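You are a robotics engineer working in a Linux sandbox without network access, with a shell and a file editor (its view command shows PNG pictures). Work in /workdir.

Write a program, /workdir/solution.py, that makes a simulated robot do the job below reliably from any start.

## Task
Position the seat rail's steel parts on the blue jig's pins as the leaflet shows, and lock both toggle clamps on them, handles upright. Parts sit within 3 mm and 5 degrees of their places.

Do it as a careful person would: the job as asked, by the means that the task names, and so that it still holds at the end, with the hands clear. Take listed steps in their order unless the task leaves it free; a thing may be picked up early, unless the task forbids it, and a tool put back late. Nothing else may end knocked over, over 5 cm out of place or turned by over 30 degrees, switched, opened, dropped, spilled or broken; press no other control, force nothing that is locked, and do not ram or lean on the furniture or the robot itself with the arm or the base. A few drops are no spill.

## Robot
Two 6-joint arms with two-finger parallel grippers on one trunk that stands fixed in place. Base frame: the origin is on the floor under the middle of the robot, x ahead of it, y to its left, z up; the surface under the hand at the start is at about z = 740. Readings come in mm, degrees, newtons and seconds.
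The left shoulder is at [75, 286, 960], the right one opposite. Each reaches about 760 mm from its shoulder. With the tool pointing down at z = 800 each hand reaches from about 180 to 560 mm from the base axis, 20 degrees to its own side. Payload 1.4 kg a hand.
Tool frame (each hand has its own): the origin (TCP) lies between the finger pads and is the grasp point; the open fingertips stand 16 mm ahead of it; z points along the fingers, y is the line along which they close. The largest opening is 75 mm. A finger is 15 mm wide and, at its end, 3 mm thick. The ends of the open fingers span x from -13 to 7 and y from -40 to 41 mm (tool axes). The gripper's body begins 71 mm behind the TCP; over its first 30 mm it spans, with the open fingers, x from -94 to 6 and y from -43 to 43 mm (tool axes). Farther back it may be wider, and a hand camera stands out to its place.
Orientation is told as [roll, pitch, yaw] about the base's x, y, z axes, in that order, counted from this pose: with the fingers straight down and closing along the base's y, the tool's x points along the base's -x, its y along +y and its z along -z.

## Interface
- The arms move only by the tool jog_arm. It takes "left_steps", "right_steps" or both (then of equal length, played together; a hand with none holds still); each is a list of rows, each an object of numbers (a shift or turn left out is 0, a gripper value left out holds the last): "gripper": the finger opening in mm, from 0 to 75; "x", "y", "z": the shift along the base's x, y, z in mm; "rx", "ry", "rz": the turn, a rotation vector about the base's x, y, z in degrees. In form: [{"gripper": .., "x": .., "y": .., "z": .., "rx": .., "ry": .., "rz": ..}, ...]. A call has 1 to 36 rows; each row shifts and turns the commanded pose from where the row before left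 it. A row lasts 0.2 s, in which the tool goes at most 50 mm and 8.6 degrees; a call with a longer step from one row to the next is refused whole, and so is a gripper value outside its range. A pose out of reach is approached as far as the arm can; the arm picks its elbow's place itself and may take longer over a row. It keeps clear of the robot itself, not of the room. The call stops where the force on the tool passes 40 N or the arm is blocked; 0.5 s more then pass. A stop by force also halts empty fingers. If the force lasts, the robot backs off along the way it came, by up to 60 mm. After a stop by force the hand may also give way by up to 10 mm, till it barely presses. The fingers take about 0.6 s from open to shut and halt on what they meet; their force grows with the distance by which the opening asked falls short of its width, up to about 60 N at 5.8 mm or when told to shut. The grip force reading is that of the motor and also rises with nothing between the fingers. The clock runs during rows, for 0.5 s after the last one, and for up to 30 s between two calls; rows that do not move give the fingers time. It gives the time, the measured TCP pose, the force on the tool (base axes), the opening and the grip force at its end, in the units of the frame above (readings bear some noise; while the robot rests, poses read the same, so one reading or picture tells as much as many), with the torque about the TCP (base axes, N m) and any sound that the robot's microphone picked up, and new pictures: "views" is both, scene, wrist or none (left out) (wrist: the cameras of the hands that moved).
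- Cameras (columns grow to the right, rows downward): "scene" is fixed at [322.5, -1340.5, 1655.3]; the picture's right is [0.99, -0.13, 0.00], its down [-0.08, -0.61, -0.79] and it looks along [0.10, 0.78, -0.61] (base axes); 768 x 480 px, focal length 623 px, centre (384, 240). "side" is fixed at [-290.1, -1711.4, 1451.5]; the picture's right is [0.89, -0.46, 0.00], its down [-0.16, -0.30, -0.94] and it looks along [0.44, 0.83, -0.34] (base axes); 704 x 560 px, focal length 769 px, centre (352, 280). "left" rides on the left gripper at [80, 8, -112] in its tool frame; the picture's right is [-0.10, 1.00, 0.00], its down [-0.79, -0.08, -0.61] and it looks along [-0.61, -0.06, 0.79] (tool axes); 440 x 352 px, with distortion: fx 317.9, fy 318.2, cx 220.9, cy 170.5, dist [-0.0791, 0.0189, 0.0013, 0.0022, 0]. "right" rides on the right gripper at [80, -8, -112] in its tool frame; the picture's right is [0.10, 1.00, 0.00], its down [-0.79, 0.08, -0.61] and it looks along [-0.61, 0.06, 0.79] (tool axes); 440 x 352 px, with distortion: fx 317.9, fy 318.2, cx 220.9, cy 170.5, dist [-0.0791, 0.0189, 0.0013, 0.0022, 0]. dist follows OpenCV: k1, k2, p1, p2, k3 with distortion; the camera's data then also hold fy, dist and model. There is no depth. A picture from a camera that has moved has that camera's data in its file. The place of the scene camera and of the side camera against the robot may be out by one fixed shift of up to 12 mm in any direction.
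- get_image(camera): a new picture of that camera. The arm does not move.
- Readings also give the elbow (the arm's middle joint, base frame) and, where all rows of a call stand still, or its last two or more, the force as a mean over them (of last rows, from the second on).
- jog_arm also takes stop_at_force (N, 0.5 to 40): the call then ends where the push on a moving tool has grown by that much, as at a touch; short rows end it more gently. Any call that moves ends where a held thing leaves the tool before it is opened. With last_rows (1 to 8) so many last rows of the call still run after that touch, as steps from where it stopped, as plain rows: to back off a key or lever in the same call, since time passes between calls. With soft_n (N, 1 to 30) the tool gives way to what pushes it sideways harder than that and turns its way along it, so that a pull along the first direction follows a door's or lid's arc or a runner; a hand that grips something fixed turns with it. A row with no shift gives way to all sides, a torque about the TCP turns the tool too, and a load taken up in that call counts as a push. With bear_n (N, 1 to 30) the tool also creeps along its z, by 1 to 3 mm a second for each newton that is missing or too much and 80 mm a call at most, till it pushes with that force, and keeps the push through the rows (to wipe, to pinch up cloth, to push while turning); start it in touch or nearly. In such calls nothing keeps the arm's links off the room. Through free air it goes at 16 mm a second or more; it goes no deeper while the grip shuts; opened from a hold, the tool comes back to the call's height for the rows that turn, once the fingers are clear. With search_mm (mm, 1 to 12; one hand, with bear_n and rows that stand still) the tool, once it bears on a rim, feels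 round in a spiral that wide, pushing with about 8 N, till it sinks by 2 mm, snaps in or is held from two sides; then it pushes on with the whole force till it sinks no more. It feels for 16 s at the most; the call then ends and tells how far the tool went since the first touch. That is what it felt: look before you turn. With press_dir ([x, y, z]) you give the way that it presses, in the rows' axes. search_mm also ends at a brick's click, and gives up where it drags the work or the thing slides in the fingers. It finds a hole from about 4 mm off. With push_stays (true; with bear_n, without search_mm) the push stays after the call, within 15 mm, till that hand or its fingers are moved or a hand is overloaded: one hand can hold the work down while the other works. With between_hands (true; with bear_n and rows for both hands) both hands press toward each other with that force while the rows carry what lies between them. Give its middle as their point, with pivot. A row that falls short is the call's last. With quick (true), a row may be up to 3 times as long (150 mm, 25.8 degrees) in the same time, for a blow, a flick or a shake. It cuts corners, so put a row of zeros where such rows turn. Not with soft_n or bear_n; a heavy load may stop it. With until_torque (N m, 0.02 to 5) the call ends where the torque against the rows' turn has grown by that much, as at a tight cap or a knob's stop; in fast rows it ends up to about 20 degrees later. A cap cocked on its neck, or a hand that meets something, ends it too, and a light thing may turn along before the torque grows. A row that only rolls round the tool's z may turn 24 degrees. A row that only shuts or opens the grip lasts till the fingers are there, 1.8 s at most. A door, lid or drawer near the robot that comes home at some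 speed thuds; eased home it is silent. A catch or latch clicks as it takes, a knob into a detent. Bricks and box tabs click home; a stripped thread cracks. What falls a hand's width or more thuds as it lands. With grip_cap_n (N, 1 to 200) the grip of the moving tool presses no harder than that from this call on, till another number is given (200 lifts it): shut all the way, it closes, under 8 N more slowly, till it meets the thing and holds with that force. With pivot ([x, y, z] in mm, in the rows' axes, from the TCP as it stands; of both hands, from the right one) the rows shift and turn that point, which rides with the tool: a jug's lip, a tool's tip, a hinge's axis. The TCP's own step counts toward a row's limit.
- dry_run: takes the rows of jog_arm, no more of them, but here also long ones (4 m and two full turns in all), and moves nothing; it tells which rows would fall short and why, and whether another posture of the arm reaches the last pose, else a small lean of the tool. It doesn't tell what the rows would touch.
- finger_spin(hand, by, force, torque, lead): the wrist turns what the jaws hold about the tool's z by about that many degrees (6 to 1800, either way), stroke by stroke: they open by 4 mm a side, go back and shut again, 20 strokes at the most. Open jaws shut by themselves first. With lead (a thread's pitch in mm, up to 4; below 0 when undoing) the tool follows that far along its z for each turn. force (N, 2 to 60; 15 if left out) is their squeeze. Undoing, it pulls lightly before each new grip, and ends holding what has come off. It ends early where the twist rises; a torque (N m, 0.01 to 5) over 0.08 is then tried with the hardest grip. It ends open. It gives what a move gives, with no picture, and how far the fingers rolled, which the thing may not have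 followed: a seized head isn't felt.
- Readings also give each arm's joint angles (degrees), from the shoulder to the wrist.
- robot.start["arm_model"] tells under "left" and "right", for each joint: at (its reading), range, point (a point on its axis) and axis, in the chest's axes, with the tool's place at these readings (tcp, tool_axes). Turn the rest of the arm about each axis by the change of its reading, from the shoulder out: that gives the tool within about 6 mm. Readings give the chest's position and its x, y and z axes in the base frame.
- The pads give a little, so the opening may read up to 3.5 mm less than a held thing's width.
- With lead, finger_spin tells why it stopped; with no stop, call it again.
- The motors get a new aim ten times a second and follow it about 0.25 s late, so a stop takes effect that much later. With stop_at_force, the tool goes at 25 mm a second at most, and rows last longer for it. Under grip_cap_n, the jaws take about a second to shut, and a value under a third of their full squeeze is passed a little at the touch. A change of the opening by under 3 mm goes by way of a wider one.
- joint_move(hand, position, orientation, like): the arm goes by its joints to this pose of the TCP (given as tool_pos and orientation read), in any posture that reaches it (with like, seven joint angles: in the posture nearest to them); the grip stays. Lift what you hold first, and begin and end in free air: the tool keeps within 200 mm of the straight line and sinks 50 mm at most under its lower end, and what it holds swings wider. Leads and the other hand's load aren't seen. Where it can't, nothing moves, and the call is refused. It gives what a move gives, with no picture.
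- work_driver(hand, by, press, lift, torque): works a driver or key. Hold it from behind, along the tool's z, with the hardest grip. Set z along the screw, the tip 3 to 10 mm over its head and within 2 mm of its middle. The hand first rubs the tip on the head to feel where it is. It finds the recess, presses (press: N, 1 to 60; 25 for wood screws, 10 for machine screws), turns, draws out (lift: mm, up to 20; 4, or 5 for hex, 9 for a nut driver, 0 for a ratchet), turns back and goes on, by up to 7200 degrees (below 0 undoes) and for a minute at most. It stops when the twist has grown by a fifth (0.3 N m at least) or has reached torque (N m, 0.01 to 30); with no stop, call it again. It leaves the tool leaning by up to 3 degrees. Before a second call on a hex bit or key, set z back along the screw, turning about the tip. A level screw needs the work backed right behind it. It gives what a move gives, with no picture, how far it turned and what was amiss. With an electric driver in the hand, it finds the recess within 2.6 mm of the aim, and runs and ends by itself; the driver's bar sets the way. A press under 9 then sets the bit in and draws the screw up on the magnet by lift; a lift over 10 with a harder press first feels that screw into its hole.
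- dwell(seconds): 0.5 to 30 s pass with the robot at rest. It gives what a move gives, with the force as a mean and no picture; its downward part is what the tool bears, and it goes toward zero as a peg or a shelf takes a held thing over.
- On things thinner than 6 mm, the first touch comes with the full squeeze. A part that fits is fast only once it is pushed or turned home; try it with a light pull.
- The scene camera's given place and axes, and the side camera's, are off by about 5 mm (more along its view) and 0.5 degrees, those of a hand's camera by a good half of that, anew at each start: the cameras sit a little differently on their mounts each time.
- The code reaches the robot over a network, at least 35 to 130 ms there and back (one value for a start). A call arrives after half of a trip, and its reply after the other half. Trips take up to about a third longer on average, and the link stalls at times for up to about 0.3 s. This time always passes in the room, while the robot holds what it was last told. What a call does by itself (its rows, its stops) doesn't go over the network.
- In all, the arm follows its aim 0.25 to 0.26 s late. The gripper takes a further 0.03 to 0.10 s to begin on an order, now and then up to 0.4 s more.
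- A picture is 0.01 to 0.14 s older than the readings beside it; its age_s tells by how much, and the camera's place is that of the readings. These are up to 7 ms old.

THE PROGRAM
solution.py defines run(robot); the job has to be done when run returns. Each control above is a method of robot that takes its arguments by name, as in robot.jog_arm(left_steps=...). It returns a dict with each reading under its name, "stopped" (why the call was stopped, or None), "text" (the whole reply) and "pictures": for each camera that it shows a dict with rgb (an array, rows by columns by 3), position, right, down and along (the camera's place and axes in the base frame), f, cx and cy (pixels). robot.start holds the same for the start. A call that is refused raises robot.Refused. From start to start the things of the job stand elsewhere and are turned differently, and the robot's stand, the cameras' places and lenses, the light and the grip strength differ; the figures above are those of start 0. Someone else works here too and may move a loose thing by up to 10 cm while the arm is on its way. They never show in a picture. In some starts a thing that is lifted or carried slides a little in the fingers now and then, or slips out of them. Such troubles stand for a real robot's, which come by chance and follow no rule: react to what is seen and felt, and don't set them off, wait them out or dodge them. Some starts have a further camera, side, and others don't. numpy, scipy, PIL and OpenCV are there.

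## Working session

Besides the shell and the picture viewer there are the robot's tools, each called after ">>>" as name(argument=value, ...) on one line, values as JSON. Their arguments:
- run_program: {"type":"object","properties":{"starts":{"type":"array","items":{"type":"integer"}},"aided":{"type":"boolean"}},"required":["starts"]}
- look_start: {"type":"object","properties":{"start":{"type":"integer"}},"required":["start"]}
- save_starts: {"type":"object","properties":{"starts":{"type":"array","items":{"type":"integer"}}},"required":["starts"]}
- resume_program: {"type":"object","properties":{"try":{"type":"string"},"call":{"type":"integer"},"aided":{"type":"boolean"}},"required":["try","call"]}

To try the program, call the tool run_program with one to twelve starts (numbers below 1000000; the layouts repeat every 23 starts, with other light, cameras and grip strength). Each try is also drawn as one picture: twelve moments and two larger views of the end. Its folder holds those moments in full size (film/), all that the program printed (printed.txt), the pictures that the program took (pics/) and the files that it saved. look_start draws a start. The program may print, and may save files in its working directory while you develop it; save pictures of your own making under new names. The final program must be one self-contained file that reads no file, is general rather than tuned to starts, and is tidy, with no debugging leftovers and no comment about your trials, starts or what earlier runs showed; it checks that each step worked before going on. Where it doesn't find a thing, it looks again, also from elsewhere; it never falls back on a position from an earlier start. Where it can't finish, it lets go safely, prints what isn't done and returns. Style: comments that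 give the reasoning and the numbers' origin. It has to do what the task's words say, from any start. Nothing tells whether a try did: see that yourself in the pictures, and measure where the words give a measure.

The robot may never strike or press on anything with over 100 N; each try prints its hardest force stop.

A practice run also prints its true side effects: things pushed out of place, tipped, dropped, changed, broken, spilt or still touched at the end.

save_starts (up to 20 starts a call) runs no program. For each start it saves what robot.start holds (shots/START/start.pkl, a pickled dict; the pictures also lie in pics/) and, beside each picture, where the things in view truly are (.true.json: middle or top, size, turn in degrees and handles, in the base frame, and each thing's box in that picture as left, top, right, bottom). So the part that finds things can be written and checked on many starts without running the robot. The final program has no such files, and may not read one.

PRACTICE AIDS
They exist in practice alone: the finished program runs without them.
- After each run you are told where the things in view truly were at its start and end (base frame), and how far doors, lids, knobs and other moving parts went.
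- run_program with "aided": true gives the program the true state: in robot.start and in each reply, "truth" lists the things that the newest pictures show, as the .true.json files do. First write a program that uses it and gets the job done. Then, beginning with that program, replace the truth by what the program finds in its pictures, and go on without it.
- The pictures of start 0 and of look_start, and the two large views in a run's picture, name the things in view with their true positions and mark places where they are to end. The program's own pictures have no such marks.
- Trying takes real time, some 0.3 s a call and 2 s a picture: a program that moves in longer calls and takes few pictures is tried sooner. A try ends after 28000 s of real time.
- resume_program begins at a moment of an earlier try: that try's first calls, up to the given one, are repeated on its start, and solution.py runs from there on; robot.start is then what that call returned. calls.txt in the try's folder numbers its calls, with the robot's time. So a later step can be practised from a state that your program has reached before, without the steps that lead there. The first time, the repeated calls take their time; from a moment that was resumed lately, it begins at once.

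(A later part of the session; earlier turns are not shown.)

View /workdir/tmp/ov.png

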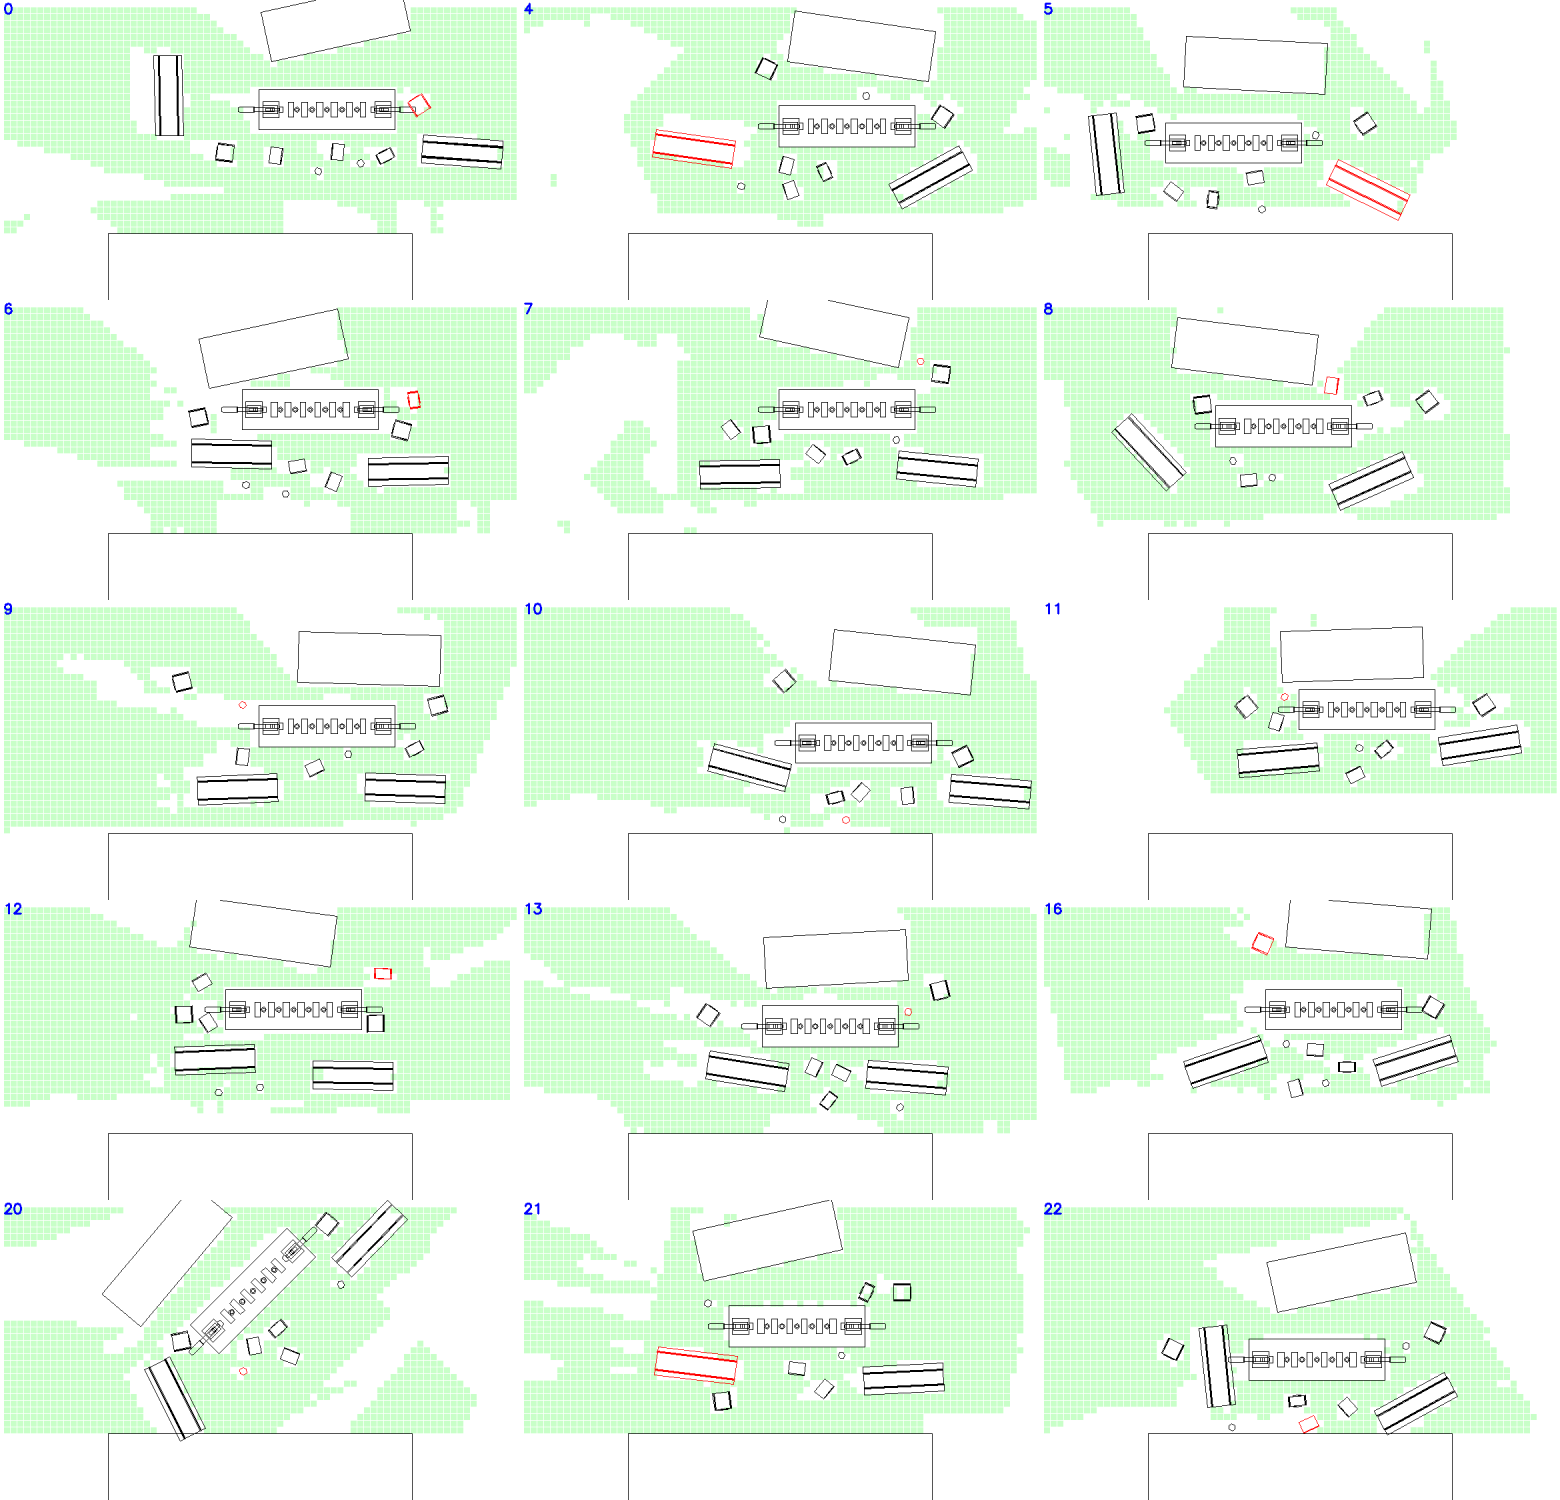

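```bash
cd /workdir; ls; ls dev tmp src runs; wc -l src/*; cat dev/build.sh
```

```text
dev
pics
runs
shots
solution.py
src
start0
tmp
dev:
base0.py
base1.py
build.sh
ed.py
env.py
fitdev.py
hooks.py
kin.py
lg
models.py
mont.py
ov.py
replay.py
vis.py
wraps.py

runs:
003_start20
004_start3
005_start3
006_start3
007_start3
008_start0
008_start1
008_start2
009_start0
009_start1
010_start0
010_start12
010_start13
010_start22
010_start5
010_start9
011_start1
011_start3
012_start0
012_start1
012_start2
012_start4
012_start5
012_start6
013_start21

src:
p1_geometry.py
p2_shapes.py
p3_kinds.py
p4_vision.py
p5_belief.py
p6_arm.py
p7_room.py
p8_plan.py
p9_job.py

tmp:
a.py
b.py
c.py
cal.pkl
cal0.pkl
cal12.pkl
cal13.pkl
cal22.pkl
cal5.pkl
cal9.pkl
d.py
e.py
f.py
g.py
grip.pkl
h.py
j.py
k.py
layouts.pkl
leaf.pkl
leaf.py
lens.pkl
log.pkl
m.jpg
m0.jpg
m1.jpg
m12.jpg
m2.jpg
m_channel.jpg
m_seat.jpg
o1
o1.txt
o2
o2.txt
ov.png
p.py
plan.py
run_collect.py
sc0.jpg
sc1.jpg
sc2.jpg
sc3.jpg
why.py
  149 src/p1_geometry.py
  125 src/p2_shapes.py
  169 src/p3_kinds.py
  237 src/p4_vision.py
  144 src/p5_belief.py
   91 src/p6_arm.py
  196 src/p7_room.py
  276 src/p8_plan.py
  281 src/p9_job.py
 1668 total
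#!/bin/bash
# build.sh            dev build     build.sh TRY CALL   dev build that resumes     build.sh final
cd /workdir
cat src/p*.py > solution.py
if [ "$1" != final ]; then
  if [ -n "$1" ]; then echo "RESUME = ('$1', $2)" >> solution.py; else echo "RESUME = None" >> solution.py; fi
  cat dev/hooks.py >> solution.py
fi
python3 -m py_compile solution.py && rm -rf __pycache__
```

```bash
cd /workdir; cat src/p1*.py src/p2*.py src/p3*.py
```

```text
"""Load the seat rail's steel parts on the blue jig's pins and lock both toggle clamps.

The arms are soft and truly lie up to 6 degrees from where they are read, while a
hole has to meet its pin within 3 mm. So everything is done by sight:

* Wire models of the fingers, the jig and the parts are fitted to the edges in the
  pictures, and one Kalman filter turns these fits into the places of the things and
  the errors of the arms and cameras.
* For each part a grip is chosen that is within reach and clear both where the part
  lies and on its pins. Where there is none, the part is first set down elsewhere.
* Every step is checked in a new picture before the next one begins.

Units are mm and degrees; a pose is a 4 x 4 matrix.
"""
import functools
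import itertools
import math

import cv2
import numpy as np
from scipy.sparse.csgraph import dijkstra
from scipy.spatial import ConvexHull
from scipy.spatial.distance import cdist

TABLE_Z = 740.0  # from the robot's data sheet; the filter takes up the last millimetres
HANDS = ("right", "left")
SIDE = {"right": 1.0, "left": -1.0}  # the left arm is the mirror image of the right one
RANDOM = np.random.default_rng(0)


# ---------------------------------------------------------------------------- poses

def rx(angle):
    c, s = math.cos(math.radians(angle)), math.sin(math.radians(angle))
    return np.array([[1, 0, 0], [0, c, -s], [0, s, c]])


def ry(angle):
    c, s = math.cos(math.radians(angle)), math.sin(math.radians(angle))
    return np.array([[c, 0, s], [0, 1, 0], [-s, 0, c]])


def rz(angle):
    c, s = math.cos(math.radians(angle)), math.sin(math.radians(angle))
    return np.array([[c, -s, 0], [s, c, 0], [0, 0, 1]])


def pose(R=None, p=(0, 0, 0)):
    T = np.eye(4)
    T[:3, 3] = p
    if R is not None:
        T[:3, :3] = R
    return T


def shift(x=0.0, y=0.0, z=0.0):
    return pose(None, (x, y, z))


def lying(x, y, yaw):
    """The pose of a thing that lies on the table."""
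    return pose(rz(yaw), (x, y, TABLE_Z))


def inv(T):
    return pose(T[:3, :3].T, -T[:3, :3].T @ T[:3, 3])


def carry(T, points):
    return points @ T[:3, :3].T + T[:3, 3]


def twist(v):
    """The pose for a shift and a rotation vector."""
    return pose(cv2.Rodrigues(np.radians(np.array(v[3:6], float)))[0], v[:3])


def untwist(T):
    """The shift and the rotation vector of a pose that is turned by well under 180 degrees."""
    axis = np.array([T[2, 1] - T[1, 2], T[0, 2] - T[2, 0], T[1, 0] - T[0, 1]]) / 2
    sine = np.linalg.norm(axis)
    angle = math.degrees(math.atan2(sine, (np.trace(T[:3, :3]) - 1) / 2))
    return np.concatenate([T[:3, 3], axis * (angle / sine if sine > 1e-12 else 0.0)])


def unit(v):
    return v / (np.linalg.norm(v, axis=-1, keepdims=True) + 1e-12)


def apart(A, B):
    return np.linalg.norm(A[:3, 3] - B[:3, 3])


# ------------------------------------------------------------------------ kinematics
# The link sizes and joint ranges are those of the robot's arm model, written in closed
# form: joint 1 swings the arm's plane, joints 2 to 4 bend in it, 5 and 6 tilt and roll.

DOWN = np.diag([-1.0, 1.0, -1.0])  # the tool's axes at orientation [0, 0, 0]
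UPPER_ARM, FOREARM, FOREARM_BEND, WRIST = 264.0, 252.24, 13.76, 74.0
WRIST_TO_TCP = np.array([44.0, 0.0, 166.3])
# The ranges, less 3 degrees for the friction that a command has to overcome. The elbow
# is straight at 13.8 degrees, where a small step of the tool would need a large one of it.
JOINT_MIN = np.array([-120.0, -60.0, 27.0, -85.0, 15.0, -114.0])
JOINT_MAX = np.array([120.0, 115.0, 165.0, 85.0, 165.0, 114.0])


def arm_points(hand, q):
    """Shoulder, elbow, end of the forearm and wrist centre."""
    angles = np.radians([90.0, q[1], q[1] + q[2] - FOREARM_BEND, q[1] + q[2] + q[3]])
    lengths = np.array([20.0, UPPER_ARM, FOREARM, WRIST])
    out, up = np.cumsum(lengths * np.sin(angles)), np.cumsum(lengths * np.cos(angles))
    swing = math.radians(SIDE[hand] * q[0])
    return np.array([60 + out * math.cos(swing), out * math.sin(swing) - 300 * SIDE[hand], 960 + up]).T


def forward(hand, q):
    s = SIDE[hand]
    R = rz(s * q[0]) @ ry(q[1] + q[2] + q[3] - 180) @ rx(s * (90 - q[4])) @ DOWN @ rz(s * q[5])
    return pose(R, arm_points(hand, q)[3] + R @ WRIST_TO_TCP)


def inverse(hand, T):
    """The joint angles (elbow up) for a pose; the arm is stretched out where it is too far."""
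    s = SIDE[hand]
    x, y, z = T[:3, 3] - T[:3, :3] @ WRIST_TO_TCP - (60, -300 * s, 960)
    swing = math.degrees(math.atan2(y, x))
    M = rz(-swing) @ T[:3, :3] @ DOWN
    tilt = math.degrees(math.asin(max(-1.0, min(1.0, -M[1, 2]))))
    roll = math.degrees(math.atan2(M[1, 0], M[1, 1]))
    bend = math.atan2(M[0, 2], M[2, 2]) + math.pi
    out, up = math.hypot(x, y) - 20 - WRIST * math.sin(bend), z - WRIST * math.cos(bend)
    cosine = (out ** 2 + up ** 2 - UPPER_ARM ** 2 - FOREARM ** 2) / (2 * UPPER_ARM * FOREARM)
    fold = math.acos(max(-1.0, min(1.0, cosine)))
    shoulder = math.degrees(math.atan2(out, up) - math.atan2(FOREARM * math.sin(fold), UPPER_ARM + FOREARM * math.cos(fold)))
    elbow = math.degrees(fold) + FOREARM_BEND
    return np.array([s * swing, shoulder, elbow, math.degrees(bend) - shoulder - elbow, 90 - s * tilt, -s * roll])


def leeway(q):
    """How far the joints are from the nearest end of their ranges; below 0 out of reach."""
    return min((q - JOINT_MIN).min(), (JOINT_MAX - q).min())


def read_joints(reply, hand):
    """Joint angles from the tool's pose, which is read more finely than they are."""
    roll, pitch, yaw = reply[hand + "_orientation"]
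    return inverse(hand, pose(rz(yaw) @ ry(pitch) @ rx(roll) @ DOWN, reply[hand + "_tool_pos"]))


# ---------------------------------------------------------------------------- shapes

SHEET = 1.6  # thickness of the steel


def box(x0, x1, y0, y1, z0, z1):
    return np.array(list(itertools.product((x0, x1), (y0, y1), (z0, z1))), float)


def lathe(y, profile, sides=12):
    """An upright round body on the y axis, from (radius, height) pairs."""
    a = np.arange(sides) * 2 * np.pi / sides
    return np.vstack([np.c_[r * np.cos(a), y + r * np.sin(a), np.full(sides, z)] for r, z in profile])


def slab(half_x, outline):
    """A body that is a (y, z) outline drawn out along x."""
    return np.array([[x, y, z] for x in (-half_x, half_x) for y, z in outline], float)


def ear(y0, y1, half_x, z0, z1, cut):
    """An upright plate across the rail, with its top corners cut off."""
    outline = ((half_x, z0), (half_x, z1 - cut), (half_x - cut, z1))
    return np.array([[s * x, y, z] for y in (y0, y1) for s in (-1, 1) for x, z in outline], float)


def hat(y0, y1, web, foot, brim=None):
    """A sheet folded along y: a level web, two sloping walls and, with a brim, two flanges.

    web and foot are (outer half width, height of the underside) at the two ends of a wall.
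    """
    (x0, z0), (x1, z1) = web, foot
    ends = ((x0, z0 + SHEET), (x1, z1)) if z1 > z0 else ((x0, z0), (x1, z1 + (SHEET if brim else 0)))
    wall = np.array([[x - d, y, z] for x, z in ends for d in (0, SHEET) for y in (y0, y1)])
    flange = [box(x1 - SHEET, brim, y0, y1, z1, z1 + SHEET)] if brim else []
    return [box(-x0, x0, y0, y1, z0, z0 + SHEET)] + both_sides([wall] + flange)


def rim(centre, radius, normal=(0, 0, 1)):
    """The outline of a hole, in a face that looks along z or y."""
    a = np.arange(17) * np.pi / 8
    second = np.cross(normal, (1, 0, 0))
    return centre + radius * (np.outer(np.cos(a), (1, 0, 0)) + np.outer(np.sin(a), second)), np.array(normal, float)


def both_ends(solids):
    return solids + [V * (1, -1, 1) for V in solids]


def both_sides(solids):
    return solids + [V * (-1, 1, 1) for V in solids]


class Body:
    """A union of convex solids, each given by its corners."""

    def __init__(self, solids):
        self.solids = solids
        self.hulls = [ConvexHull(V) for V in solids]
        faces = [h.equations[np.unique(h.equations.round(4), axis=0, return_index=True)[1]] for h in self.hulls]
        self.planes = np.vstack(faces).astype(np.float32)
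        self.starts = np.cumsum([0] + [len(f) for f in faces[:-1]])
        corners = np.vstack(solids)
        self.low, self.high = corners.min(0), corners.max(0)
        self.middle, self.radius = (self.low + self.high) / 2, np.linalg.norm(self.high - self.low) / 2

    def distance(self, points):
        """At most the distance of each point from the body; below 0 inside it."""
        heights = self.planes[:, :3] @ points.T.astype(np.float32) + self.planes[:, 3:]
        return np.min([h.max(0) for h in np.split(heights, self.starts[1:])], axis=0)

    def hides(self, eye, points):
        """Whether the body lies between the eye and each point."""
        rays = points - eye
        length = np.linalg.norm(rays, axis=1, keepdims=True)
        rate = (rays / length).astype(np.float32) @ self.planes[:, :3].T
        rate[np.abs(rate) < 1e-7] = 1e-7
        t = -(self.planes[:, :3] @ eye + self.planes[:, 3] + 0.05).astype(np.float32) / rate
        enter = np.maximum.reduceat(np.where(rate < 0, t, 0), self.starts, axis=1)
        leave = np.minimum.reduceat(np.where(rate > 0, t, 1e6), self.starts, axis=1)
        return ((enter < leave) & (enter < length - 0.6)).any(1)

    def skin(self, step):
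        """Points on the surface, about one step apart."""
        points = list(self.solids)
        for V, hull in zip(self.solids, self.hulls):
            for corners in V[hull.simplices]:
                n = int(np.linalg.norm(corners - np.roll(corners, 1, 0), axis=1).max() / step * 2) + 1
                weights = [(i, j, n - i - j) for i in range(n + 1) for j in range(n + 1 - i)]
                points.append(np.array(weights) @ corners / n)
        points = np.vstack(points)
        return points[np.unique(np.rint(points / step), axis=0, return_index=True)[1]]


class Wire:
    """Sample points along the edges that a body shows in a picture."""

    ROUND, SHARP, DRAWN = range(3)  # seen only as an outline; a fold; a hole or a mark

    def __init__(self, body, curves, step):
        edges = [(a, b, n, n, self.DRAWN) for V, n in curves for a, b in zip(V, V[1:])]
        for V, hull in zip(body.solids, body.hulls):
            normals = hull.equations[:, :3]
            for face, (corners, neighbours) in enumerate(zip(V[hull.simplices], hull.neighbors)):
                for k, other in enumerate(neighbours):
                    flatness = normals[face] @ normals[other]
                    if other > face and flatness < 0.999:
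                        edges.append((corners[k - 1], corners[k - 2], normals[face], normals[other],
                                      self.ROUND if flatness > 0.8 else self.SHARP))
        a, b, n1, n2, sort = map(np.array, zip(*edges))
        length = np.linalg.norm(b - a, axis=1)
        count = np.ceil(length / step).astype(int)
        k = np.repeat(np.arange(len(a)), count)
        along = np.concatenate([(np.arange(c) + 0.5) / c for c in count])
        points, ways = a[k] + along[:, None] * (b - a)[k], unit(b - a)[k]
        # Where two solids join flush, half or all of a small circle round the edge is metal.
        metal = sum(body.distance(points + 0.2 * (math.cos(t) * n1[k] + math.sin(t) * np.cross(ways, n1[k]))) < 0
                    for t in (np.arange(8) + 0.5) * np.pi / 4)
        real = (sort[k] != self.SHARP) | ((metal != 4) & (metal < 7))
        self.points, self.ways, self.n1, self.n2, self.sort, self.span = (
            v[real] for v in (points, ways, n1[k], n2[k], sort[k], (length / count)[k]))
        # A hole's outline is seen halfway through the sheet; whether it shows is tested on the face.
        self.probes = self.points + self.n1 * (self.sort == self.DRAWN)[:, None] * SHEET / 2


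class Kind:
    """What is known of one sort of thing, in its own frame: y along the rail, z up from the table.

    colour: which colour map marks it. symmetry: the turn that leaves it looking the same.
    holes: the lower mouths of the holes that have to meet the pins.
    pinches: where the fingertips can hold it, as (spot, turn of the closing axis from y, width, skew).
    The jaws may come askew by up to skew degrees; closing, they turn the part square to themselves.
    """

    def __init__(self, name, solids, curves=(), colour="steel", symmetry=360, holes=(), pinches=(), step=2.0, marks=None, fringe=None):
        self.name, self.colour, self.pinches = name, colour, pinches
        self.turns = [pose(rz(angle)) for angle in range(0, 360, symmetry)]
        self.holes = np.array(holes, float)
        self.body = Body(solids)
        self.wire = Wire(self.body, curves, step)
        self.skin = self.body.skin(3 * step)
        volumes = [hull.volume for hull in self.body.hulls]
        self.weight = 7.7e-5 * sum(volumes)  # newtons, of steel
        self.centre = np.average([V.mean(0) for V in solids], axis=0, weights=volumes)
        # How far off (mm and degrees) it may be when it has only been noticed on the table, or nudged.
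        # A long thing looks much the same when shifted along itself.
        size = (self.body.high - self.body.low)[:2]
        self.spread = np.r_[np.minimum(4 + size ** 2 / 2000, 30), 0.3, 0.1, 0.1, 1 + 270 / self.body.radius]
        # For the search: spots that show its colour, and spots of bare table round it.
        self.marks = RANDOM.permutation(self.skin if marks is None else marks)[:60]
        (x0, y0, _), (x1, y1, _) = self.body.low - 2 - 2 * step, self.body.high + 2 + 2 * step
        corners = np.array([(x0, y0, 0), (x1, y0, 0), (x1, y1, 0), (x0, y1, 0)])
        self.fringe = np.vstack(np.linspace(corners, np.roll(corners, 1, 0), 10, endpoint=False)) if fringe is None else fringe


def through(x, y, z, radius):
    """A hole in an upright sheet whose middle is at y."""
    return [rim((x, y, z), radius, (0, s, 0)) for s in (-1, 1)]


# All sizes below were measured by fitting these wire models to close pictures.
BLOCK_TOP, LONG_TIP, SHORT_TIP = 34.0, 90.0, 58.0
CHANNEL_DEPTH, PANEL_DEPTH, SKIRT = 24.2, 13.8, 11.2  # from underside to underside

JIG = Kind(
    "jig",
    [box(-61, 61, -204, 204, 0, 12.1)]
    + both_ends([box(-22.7, 22.7, y - 9, y + 9, 12.1, BLOCK_TOP) for y in (22, 67, 108)]
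                + [box(-23.4, 23.4, 143.5, 193, 12.1, 73.5)])
    + [lathe(y, [(8.05, 12.1), (8.05, 29.2)]) for y in (-90, -45, 0, 45, 90)]
    + [lathe(y, [(r, 29.2), (r, 78), (1.5, LONG_TIP)]) for y, r in ((-90, 5), (0, 4), (90, 5))]
    + [lathe(y, [(5, 29.2), (5, 47.5), (1.5, SHORT_TIP)]) for y in (-45, 45)],
    [(np.array([[x, y, 12.3] for x, y in ((-58.4, -65.4), (-58.4, 65.4), (-44, 65.4), (-44, -65.4), (-58.4, -65.4))]),
      np.array([0, 0, 1.0]))]  # the label
    + [rim((x, y, 13.2), 6.8) for x in (-47.7, 47.7) for y in (-191.2, 191.2)],  # the bolts
    colour="blue", step=4.0, marks=[(x, y, 12) for x in (-54, -36, 36, 54) for y in range(-196, 197, 28)])

CHANNEL = Kind(
    "channel", hat(-120, 120, (26.45, 0), (28.9, CHANNEL_DEPTH), 42.1),
    [rim((0, y, SHEET / 2), r) for y, r in ((-90, 4.9), (-45, 6.75), (0, 6.75), (45, 6.75), (90, 4.9))],
    symmetry=180, holes=[(0, -90, 0), (0, 90, 0)], step=3.0,
    # Too wide for the jaws: they spread against the inner walls instead (a width below 0).
    pinches=[((0, y, 9), 90, -43, 0) for y in (0, 22)])

PANEL = Kind(
    "panel", hat(-120, 120, (21.8, PANEL_DEPTH), (24.55, 0), 42),
    [rim((0, y, PANEL_DEPTH + SHEET / 2), r) for y, r in ((-90, 4.4), (-45, 11.3), (0, 4.9), (45, 11.3), (90, 4.4))],
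    symmetry=180, holes=[(0, y, PANEL_DEPTH) for y in (-90, 90)], step=3.0,
    pinches=[((0, y, 4.5), 90, 47, 0) for y in (0, 15)])

BULKHEAD = Kind(
    "bulkhead",
    [box(-24.3, 24.3, -15.9, 18.8, 0, SHEET), ear(18.8, 20.4, 24.3, 0, 22.4, 5.9)],
    [rim((0, 0, SHEET / 2), 5.4)] + through(0, 19.6, 12.8, 4.9),
    colour="dark", holes=[(0, 0, 0)], pinches=[((x, 19.6, 8), 0, SHEET, 0 if x else 45) for x in (-4, 0, 4)])

NUT = Kind(
    "nut", [lathe(0, [(10.9, 0), (10.9, 9.6)], sides=6)], [rim((0, 0, 9.6), 4.85)],
    symmetry=60, holes=[(0, 0, 0)], pinches=[((0, 0, 2.5), 0, 19, 0)], step=1.5)

SEAT = Kind(
    "seat bracket", hat(-20, 29.5, (23.6, SKIRT), (26.1, 0)) + [ear(-21.6, -20, 16.7, 10.6, 39.2, 5.9)],
    [rim((0, 0, SKIRT + SHEET / 2), 4.6)] + through(0, -20.8, 29, 5.2),
    holes=[(0, 0, SKIRT)], pinches=[((0, -20.8, 19), 0, SHEET, 45), ((0, 2, 3), 90, 51, 0)])

BELT = Kind(
    "belt bracket", hat(-14.9, 14.9, (23.5, SKIRT), (25.8, 0)) + both_ends([ear(14.9, 16.5, 12.5, 10.6, 34.8, 5.8)]),
    [rim((0, 0, SKIRT + SHEET / 2), 3.7)] + through(0, -15.7, 24.8, 4.4) + through(0, 15.7, 24.8, 4.4),
    colour="yellow", symmetry=180, holes=[(0, 0, SKIRT)], pinches=[((0, 0, 15), 0, 33, 15), ((0, 0, 3), 90, 50, 0)])


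def on_board(spots):
    """Points of the leaflet from (across, up its face); it leans back by 29.6 degrees from its foot line."""
    return np.array([(0.494 * up, across, 0.869 * up) for across, up in spots])


LEAFLET = Kind(
    "leaflet", [np.vstack([on_board(itertools.product((-213, 213), (0, 305))) + (d, 0, 0) for d in (0, 1.5)])],
    [(on_board([(-10, 19.5), (-193.4, 19.5), (-193.4, 74.3), (-10, 74.3), (-10, 19.5)]), np.array([-0.869, 0, 0.494]))],  # its dark plan view
    colour="white", step=7.0, marks=on_board(itertools.product(range(-200, 201, 50), (8, 100, 190, 295))),
    fringe=np.vstack([on_board(itertools.product((-230, 230), range(0, 200, 25))), [(-18, y, 0) for y in range(-210, 211, 30)]]))

# The leaflet's order, and each part's places as (pin, height, turn, the pin's tip): bulkheads
# with their walls outward, seat brackets with their lugs toward the middle.
PANEL_Z = BLOCK_TOP + CHANNEL_DEPTH + SHEET
BRACKET_Z = PANEL_Z + PANEL_DEPTH + SHEET - SKIRT
STEPS = [
    (CHANNEL, [(0, BLOCK_TOP, 0, LONG_TIP)]),
    (BULKHEAD, [(45, BLOCK_TOP + SHEET, 0, SHORT_TIP), (-45, BLOCK_TOP + SHEET, 180, SHORT_TIP)]),
    (NUT, [(45, BLOCK_TOP + 2 * SHEET, 0, SHORT_TIP), (-45, BLOCK_TOP + 2 * SHEET, 0, SHORT_TIP)]),
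    (PANEL, [(0, PANEL_Z, 0, LONG_TIP)]),
    (SEAT, [(90, BRACKET_Z, 0, LONG_TIP), (-90, BRACKET_Z, 180, LONG_TIP)]),
    (BELT, [(0, BRACKET_Z, 0, LONG_TIP)]),
]

# A toggle clamp's moving parts when locked, about its axle: grip, lever, arm, spindle and pad.
CLAMP = Kind("clamp", [lathe(0, [(8.3, 54), (8.6, 96), (6, 101)]), box(-6, 6, -6, 6, 0, 54), box(-6, 6, -67, 0, -5, 5),
                       lathe(-56, [(5, -20), (5, 20)]), lathe(-56, [(9, -31), (9, -20)])], step=2.5)
CLAMP_FOOT = Body([slab(12, [(-17, -35), (26, -35), (-9, 9), (15, 9)])])
CLAMP_AXLES = [pose(rz(turn)) @ shift(0, 165, 108) for turn in (0, 180)]
CLAMP_OPEN = 88.0  # from upright, outward
HANDLE, HANDLE_AT = 17.0, 80.0  # the grip's thickness, and its middle from the axle

# The robot's own shelf under its shoulders.
SHELF = Body([box(-80, 160, -455, 455, 825, 895)])

# The gripper in the tool frame. A finger is a wedge: (z, back, front, thickness) from the tip up.
FINGER_LEVELS = [(16.2, -7.7, 6.7, 2.4), (-10, -32, 6, 7.5), (-48, -68, 5, 25), (-60, -76, 4.6, 26.5)]
FINGER = [np.array([[x, y, z] for z, back, front, thick in pair for x in (back, front) for y in (0, thick)])
          for pair in zip(FINGER_LEVELS, FINGER_LEVELS[1:])]
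FINGERTIP, HALF_TIP = np.array([-0.5, 0.0, 16.2]), 7.2
PALM = Body([box(-94, 6, -43, 43, -101, -60)])


def balls(points, radius):
    return np.c_[points, np.broadcast_to(radius, len(points))]


# For the clearance tests the hand is a cloud of balls (x, y, z, radius). The farther from the
# fingertips, the less exact is the model, and the more room the balls add to it.
FINGER_BALLS = np.vstack([balls(Body([V]).skin(step), room) for V, step, room in zip(FINGER, (5, 9, 20), (0, 1.5, 4))])
BODY_BALLS = np.vstack([balls(PALM.skin(22), 6), [[-44, 0, -130, 46], [-44, 0, -166, 52]],  # palm and motors
                        [[88, 0, -124, 38], [50, 0, -125, 19], [15, 0, -125, 19]]])  # the camera on its stalk


def camera_mount(hand):
    """The hand camera in the tool frame, from the robot's data sheet."""
    s = SIDE[hand]
    U, _, Vt = np.linalg.svd(np.c_[[0.1 * s, 1, 0], [-0.79, 0.08 * s, -0.61], [-0.61, 0.06 * s, 0.79]])
    return pose(U @ Vt, (80, -8 * s, -112))


MOUNT = {hand: camera_mount(hand) for hand in HANDS}


def finger_pair(points, gap):
    """Points or balls of one finger, for both at this opening."""
    across = np.arange(points.shape[1]) == 1
    out = points + across * gap / 2
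    return [out, np.where(across, -out, out)]


def hand_balls(gap):
    return np.vstack(finger_pair(FINGER_BALLS, gap) + [BODY_BALLS])


def link_balls(hand, q):
    """Six balls each for the arm's column, upper arm and forearm, and one for the wrist's motor."""
    shoulder, elbow, end, wrist = arm_points(hand, q)
    links = (((60, -300 * SIDE[hand], 895), shoulder, 48), (shoulder, elbow, 40), (elbow, end, 42))
    motor = wrist + rz(SIDE[hand] * q[0]) @ ry(q[1] + q[2] + q[3]) @ (-50, 0, 0)
    return np.vstack([balls(np.linspace(a, b, 6), r) for a, b, r in links] + [np.append(motor, 42)])
```

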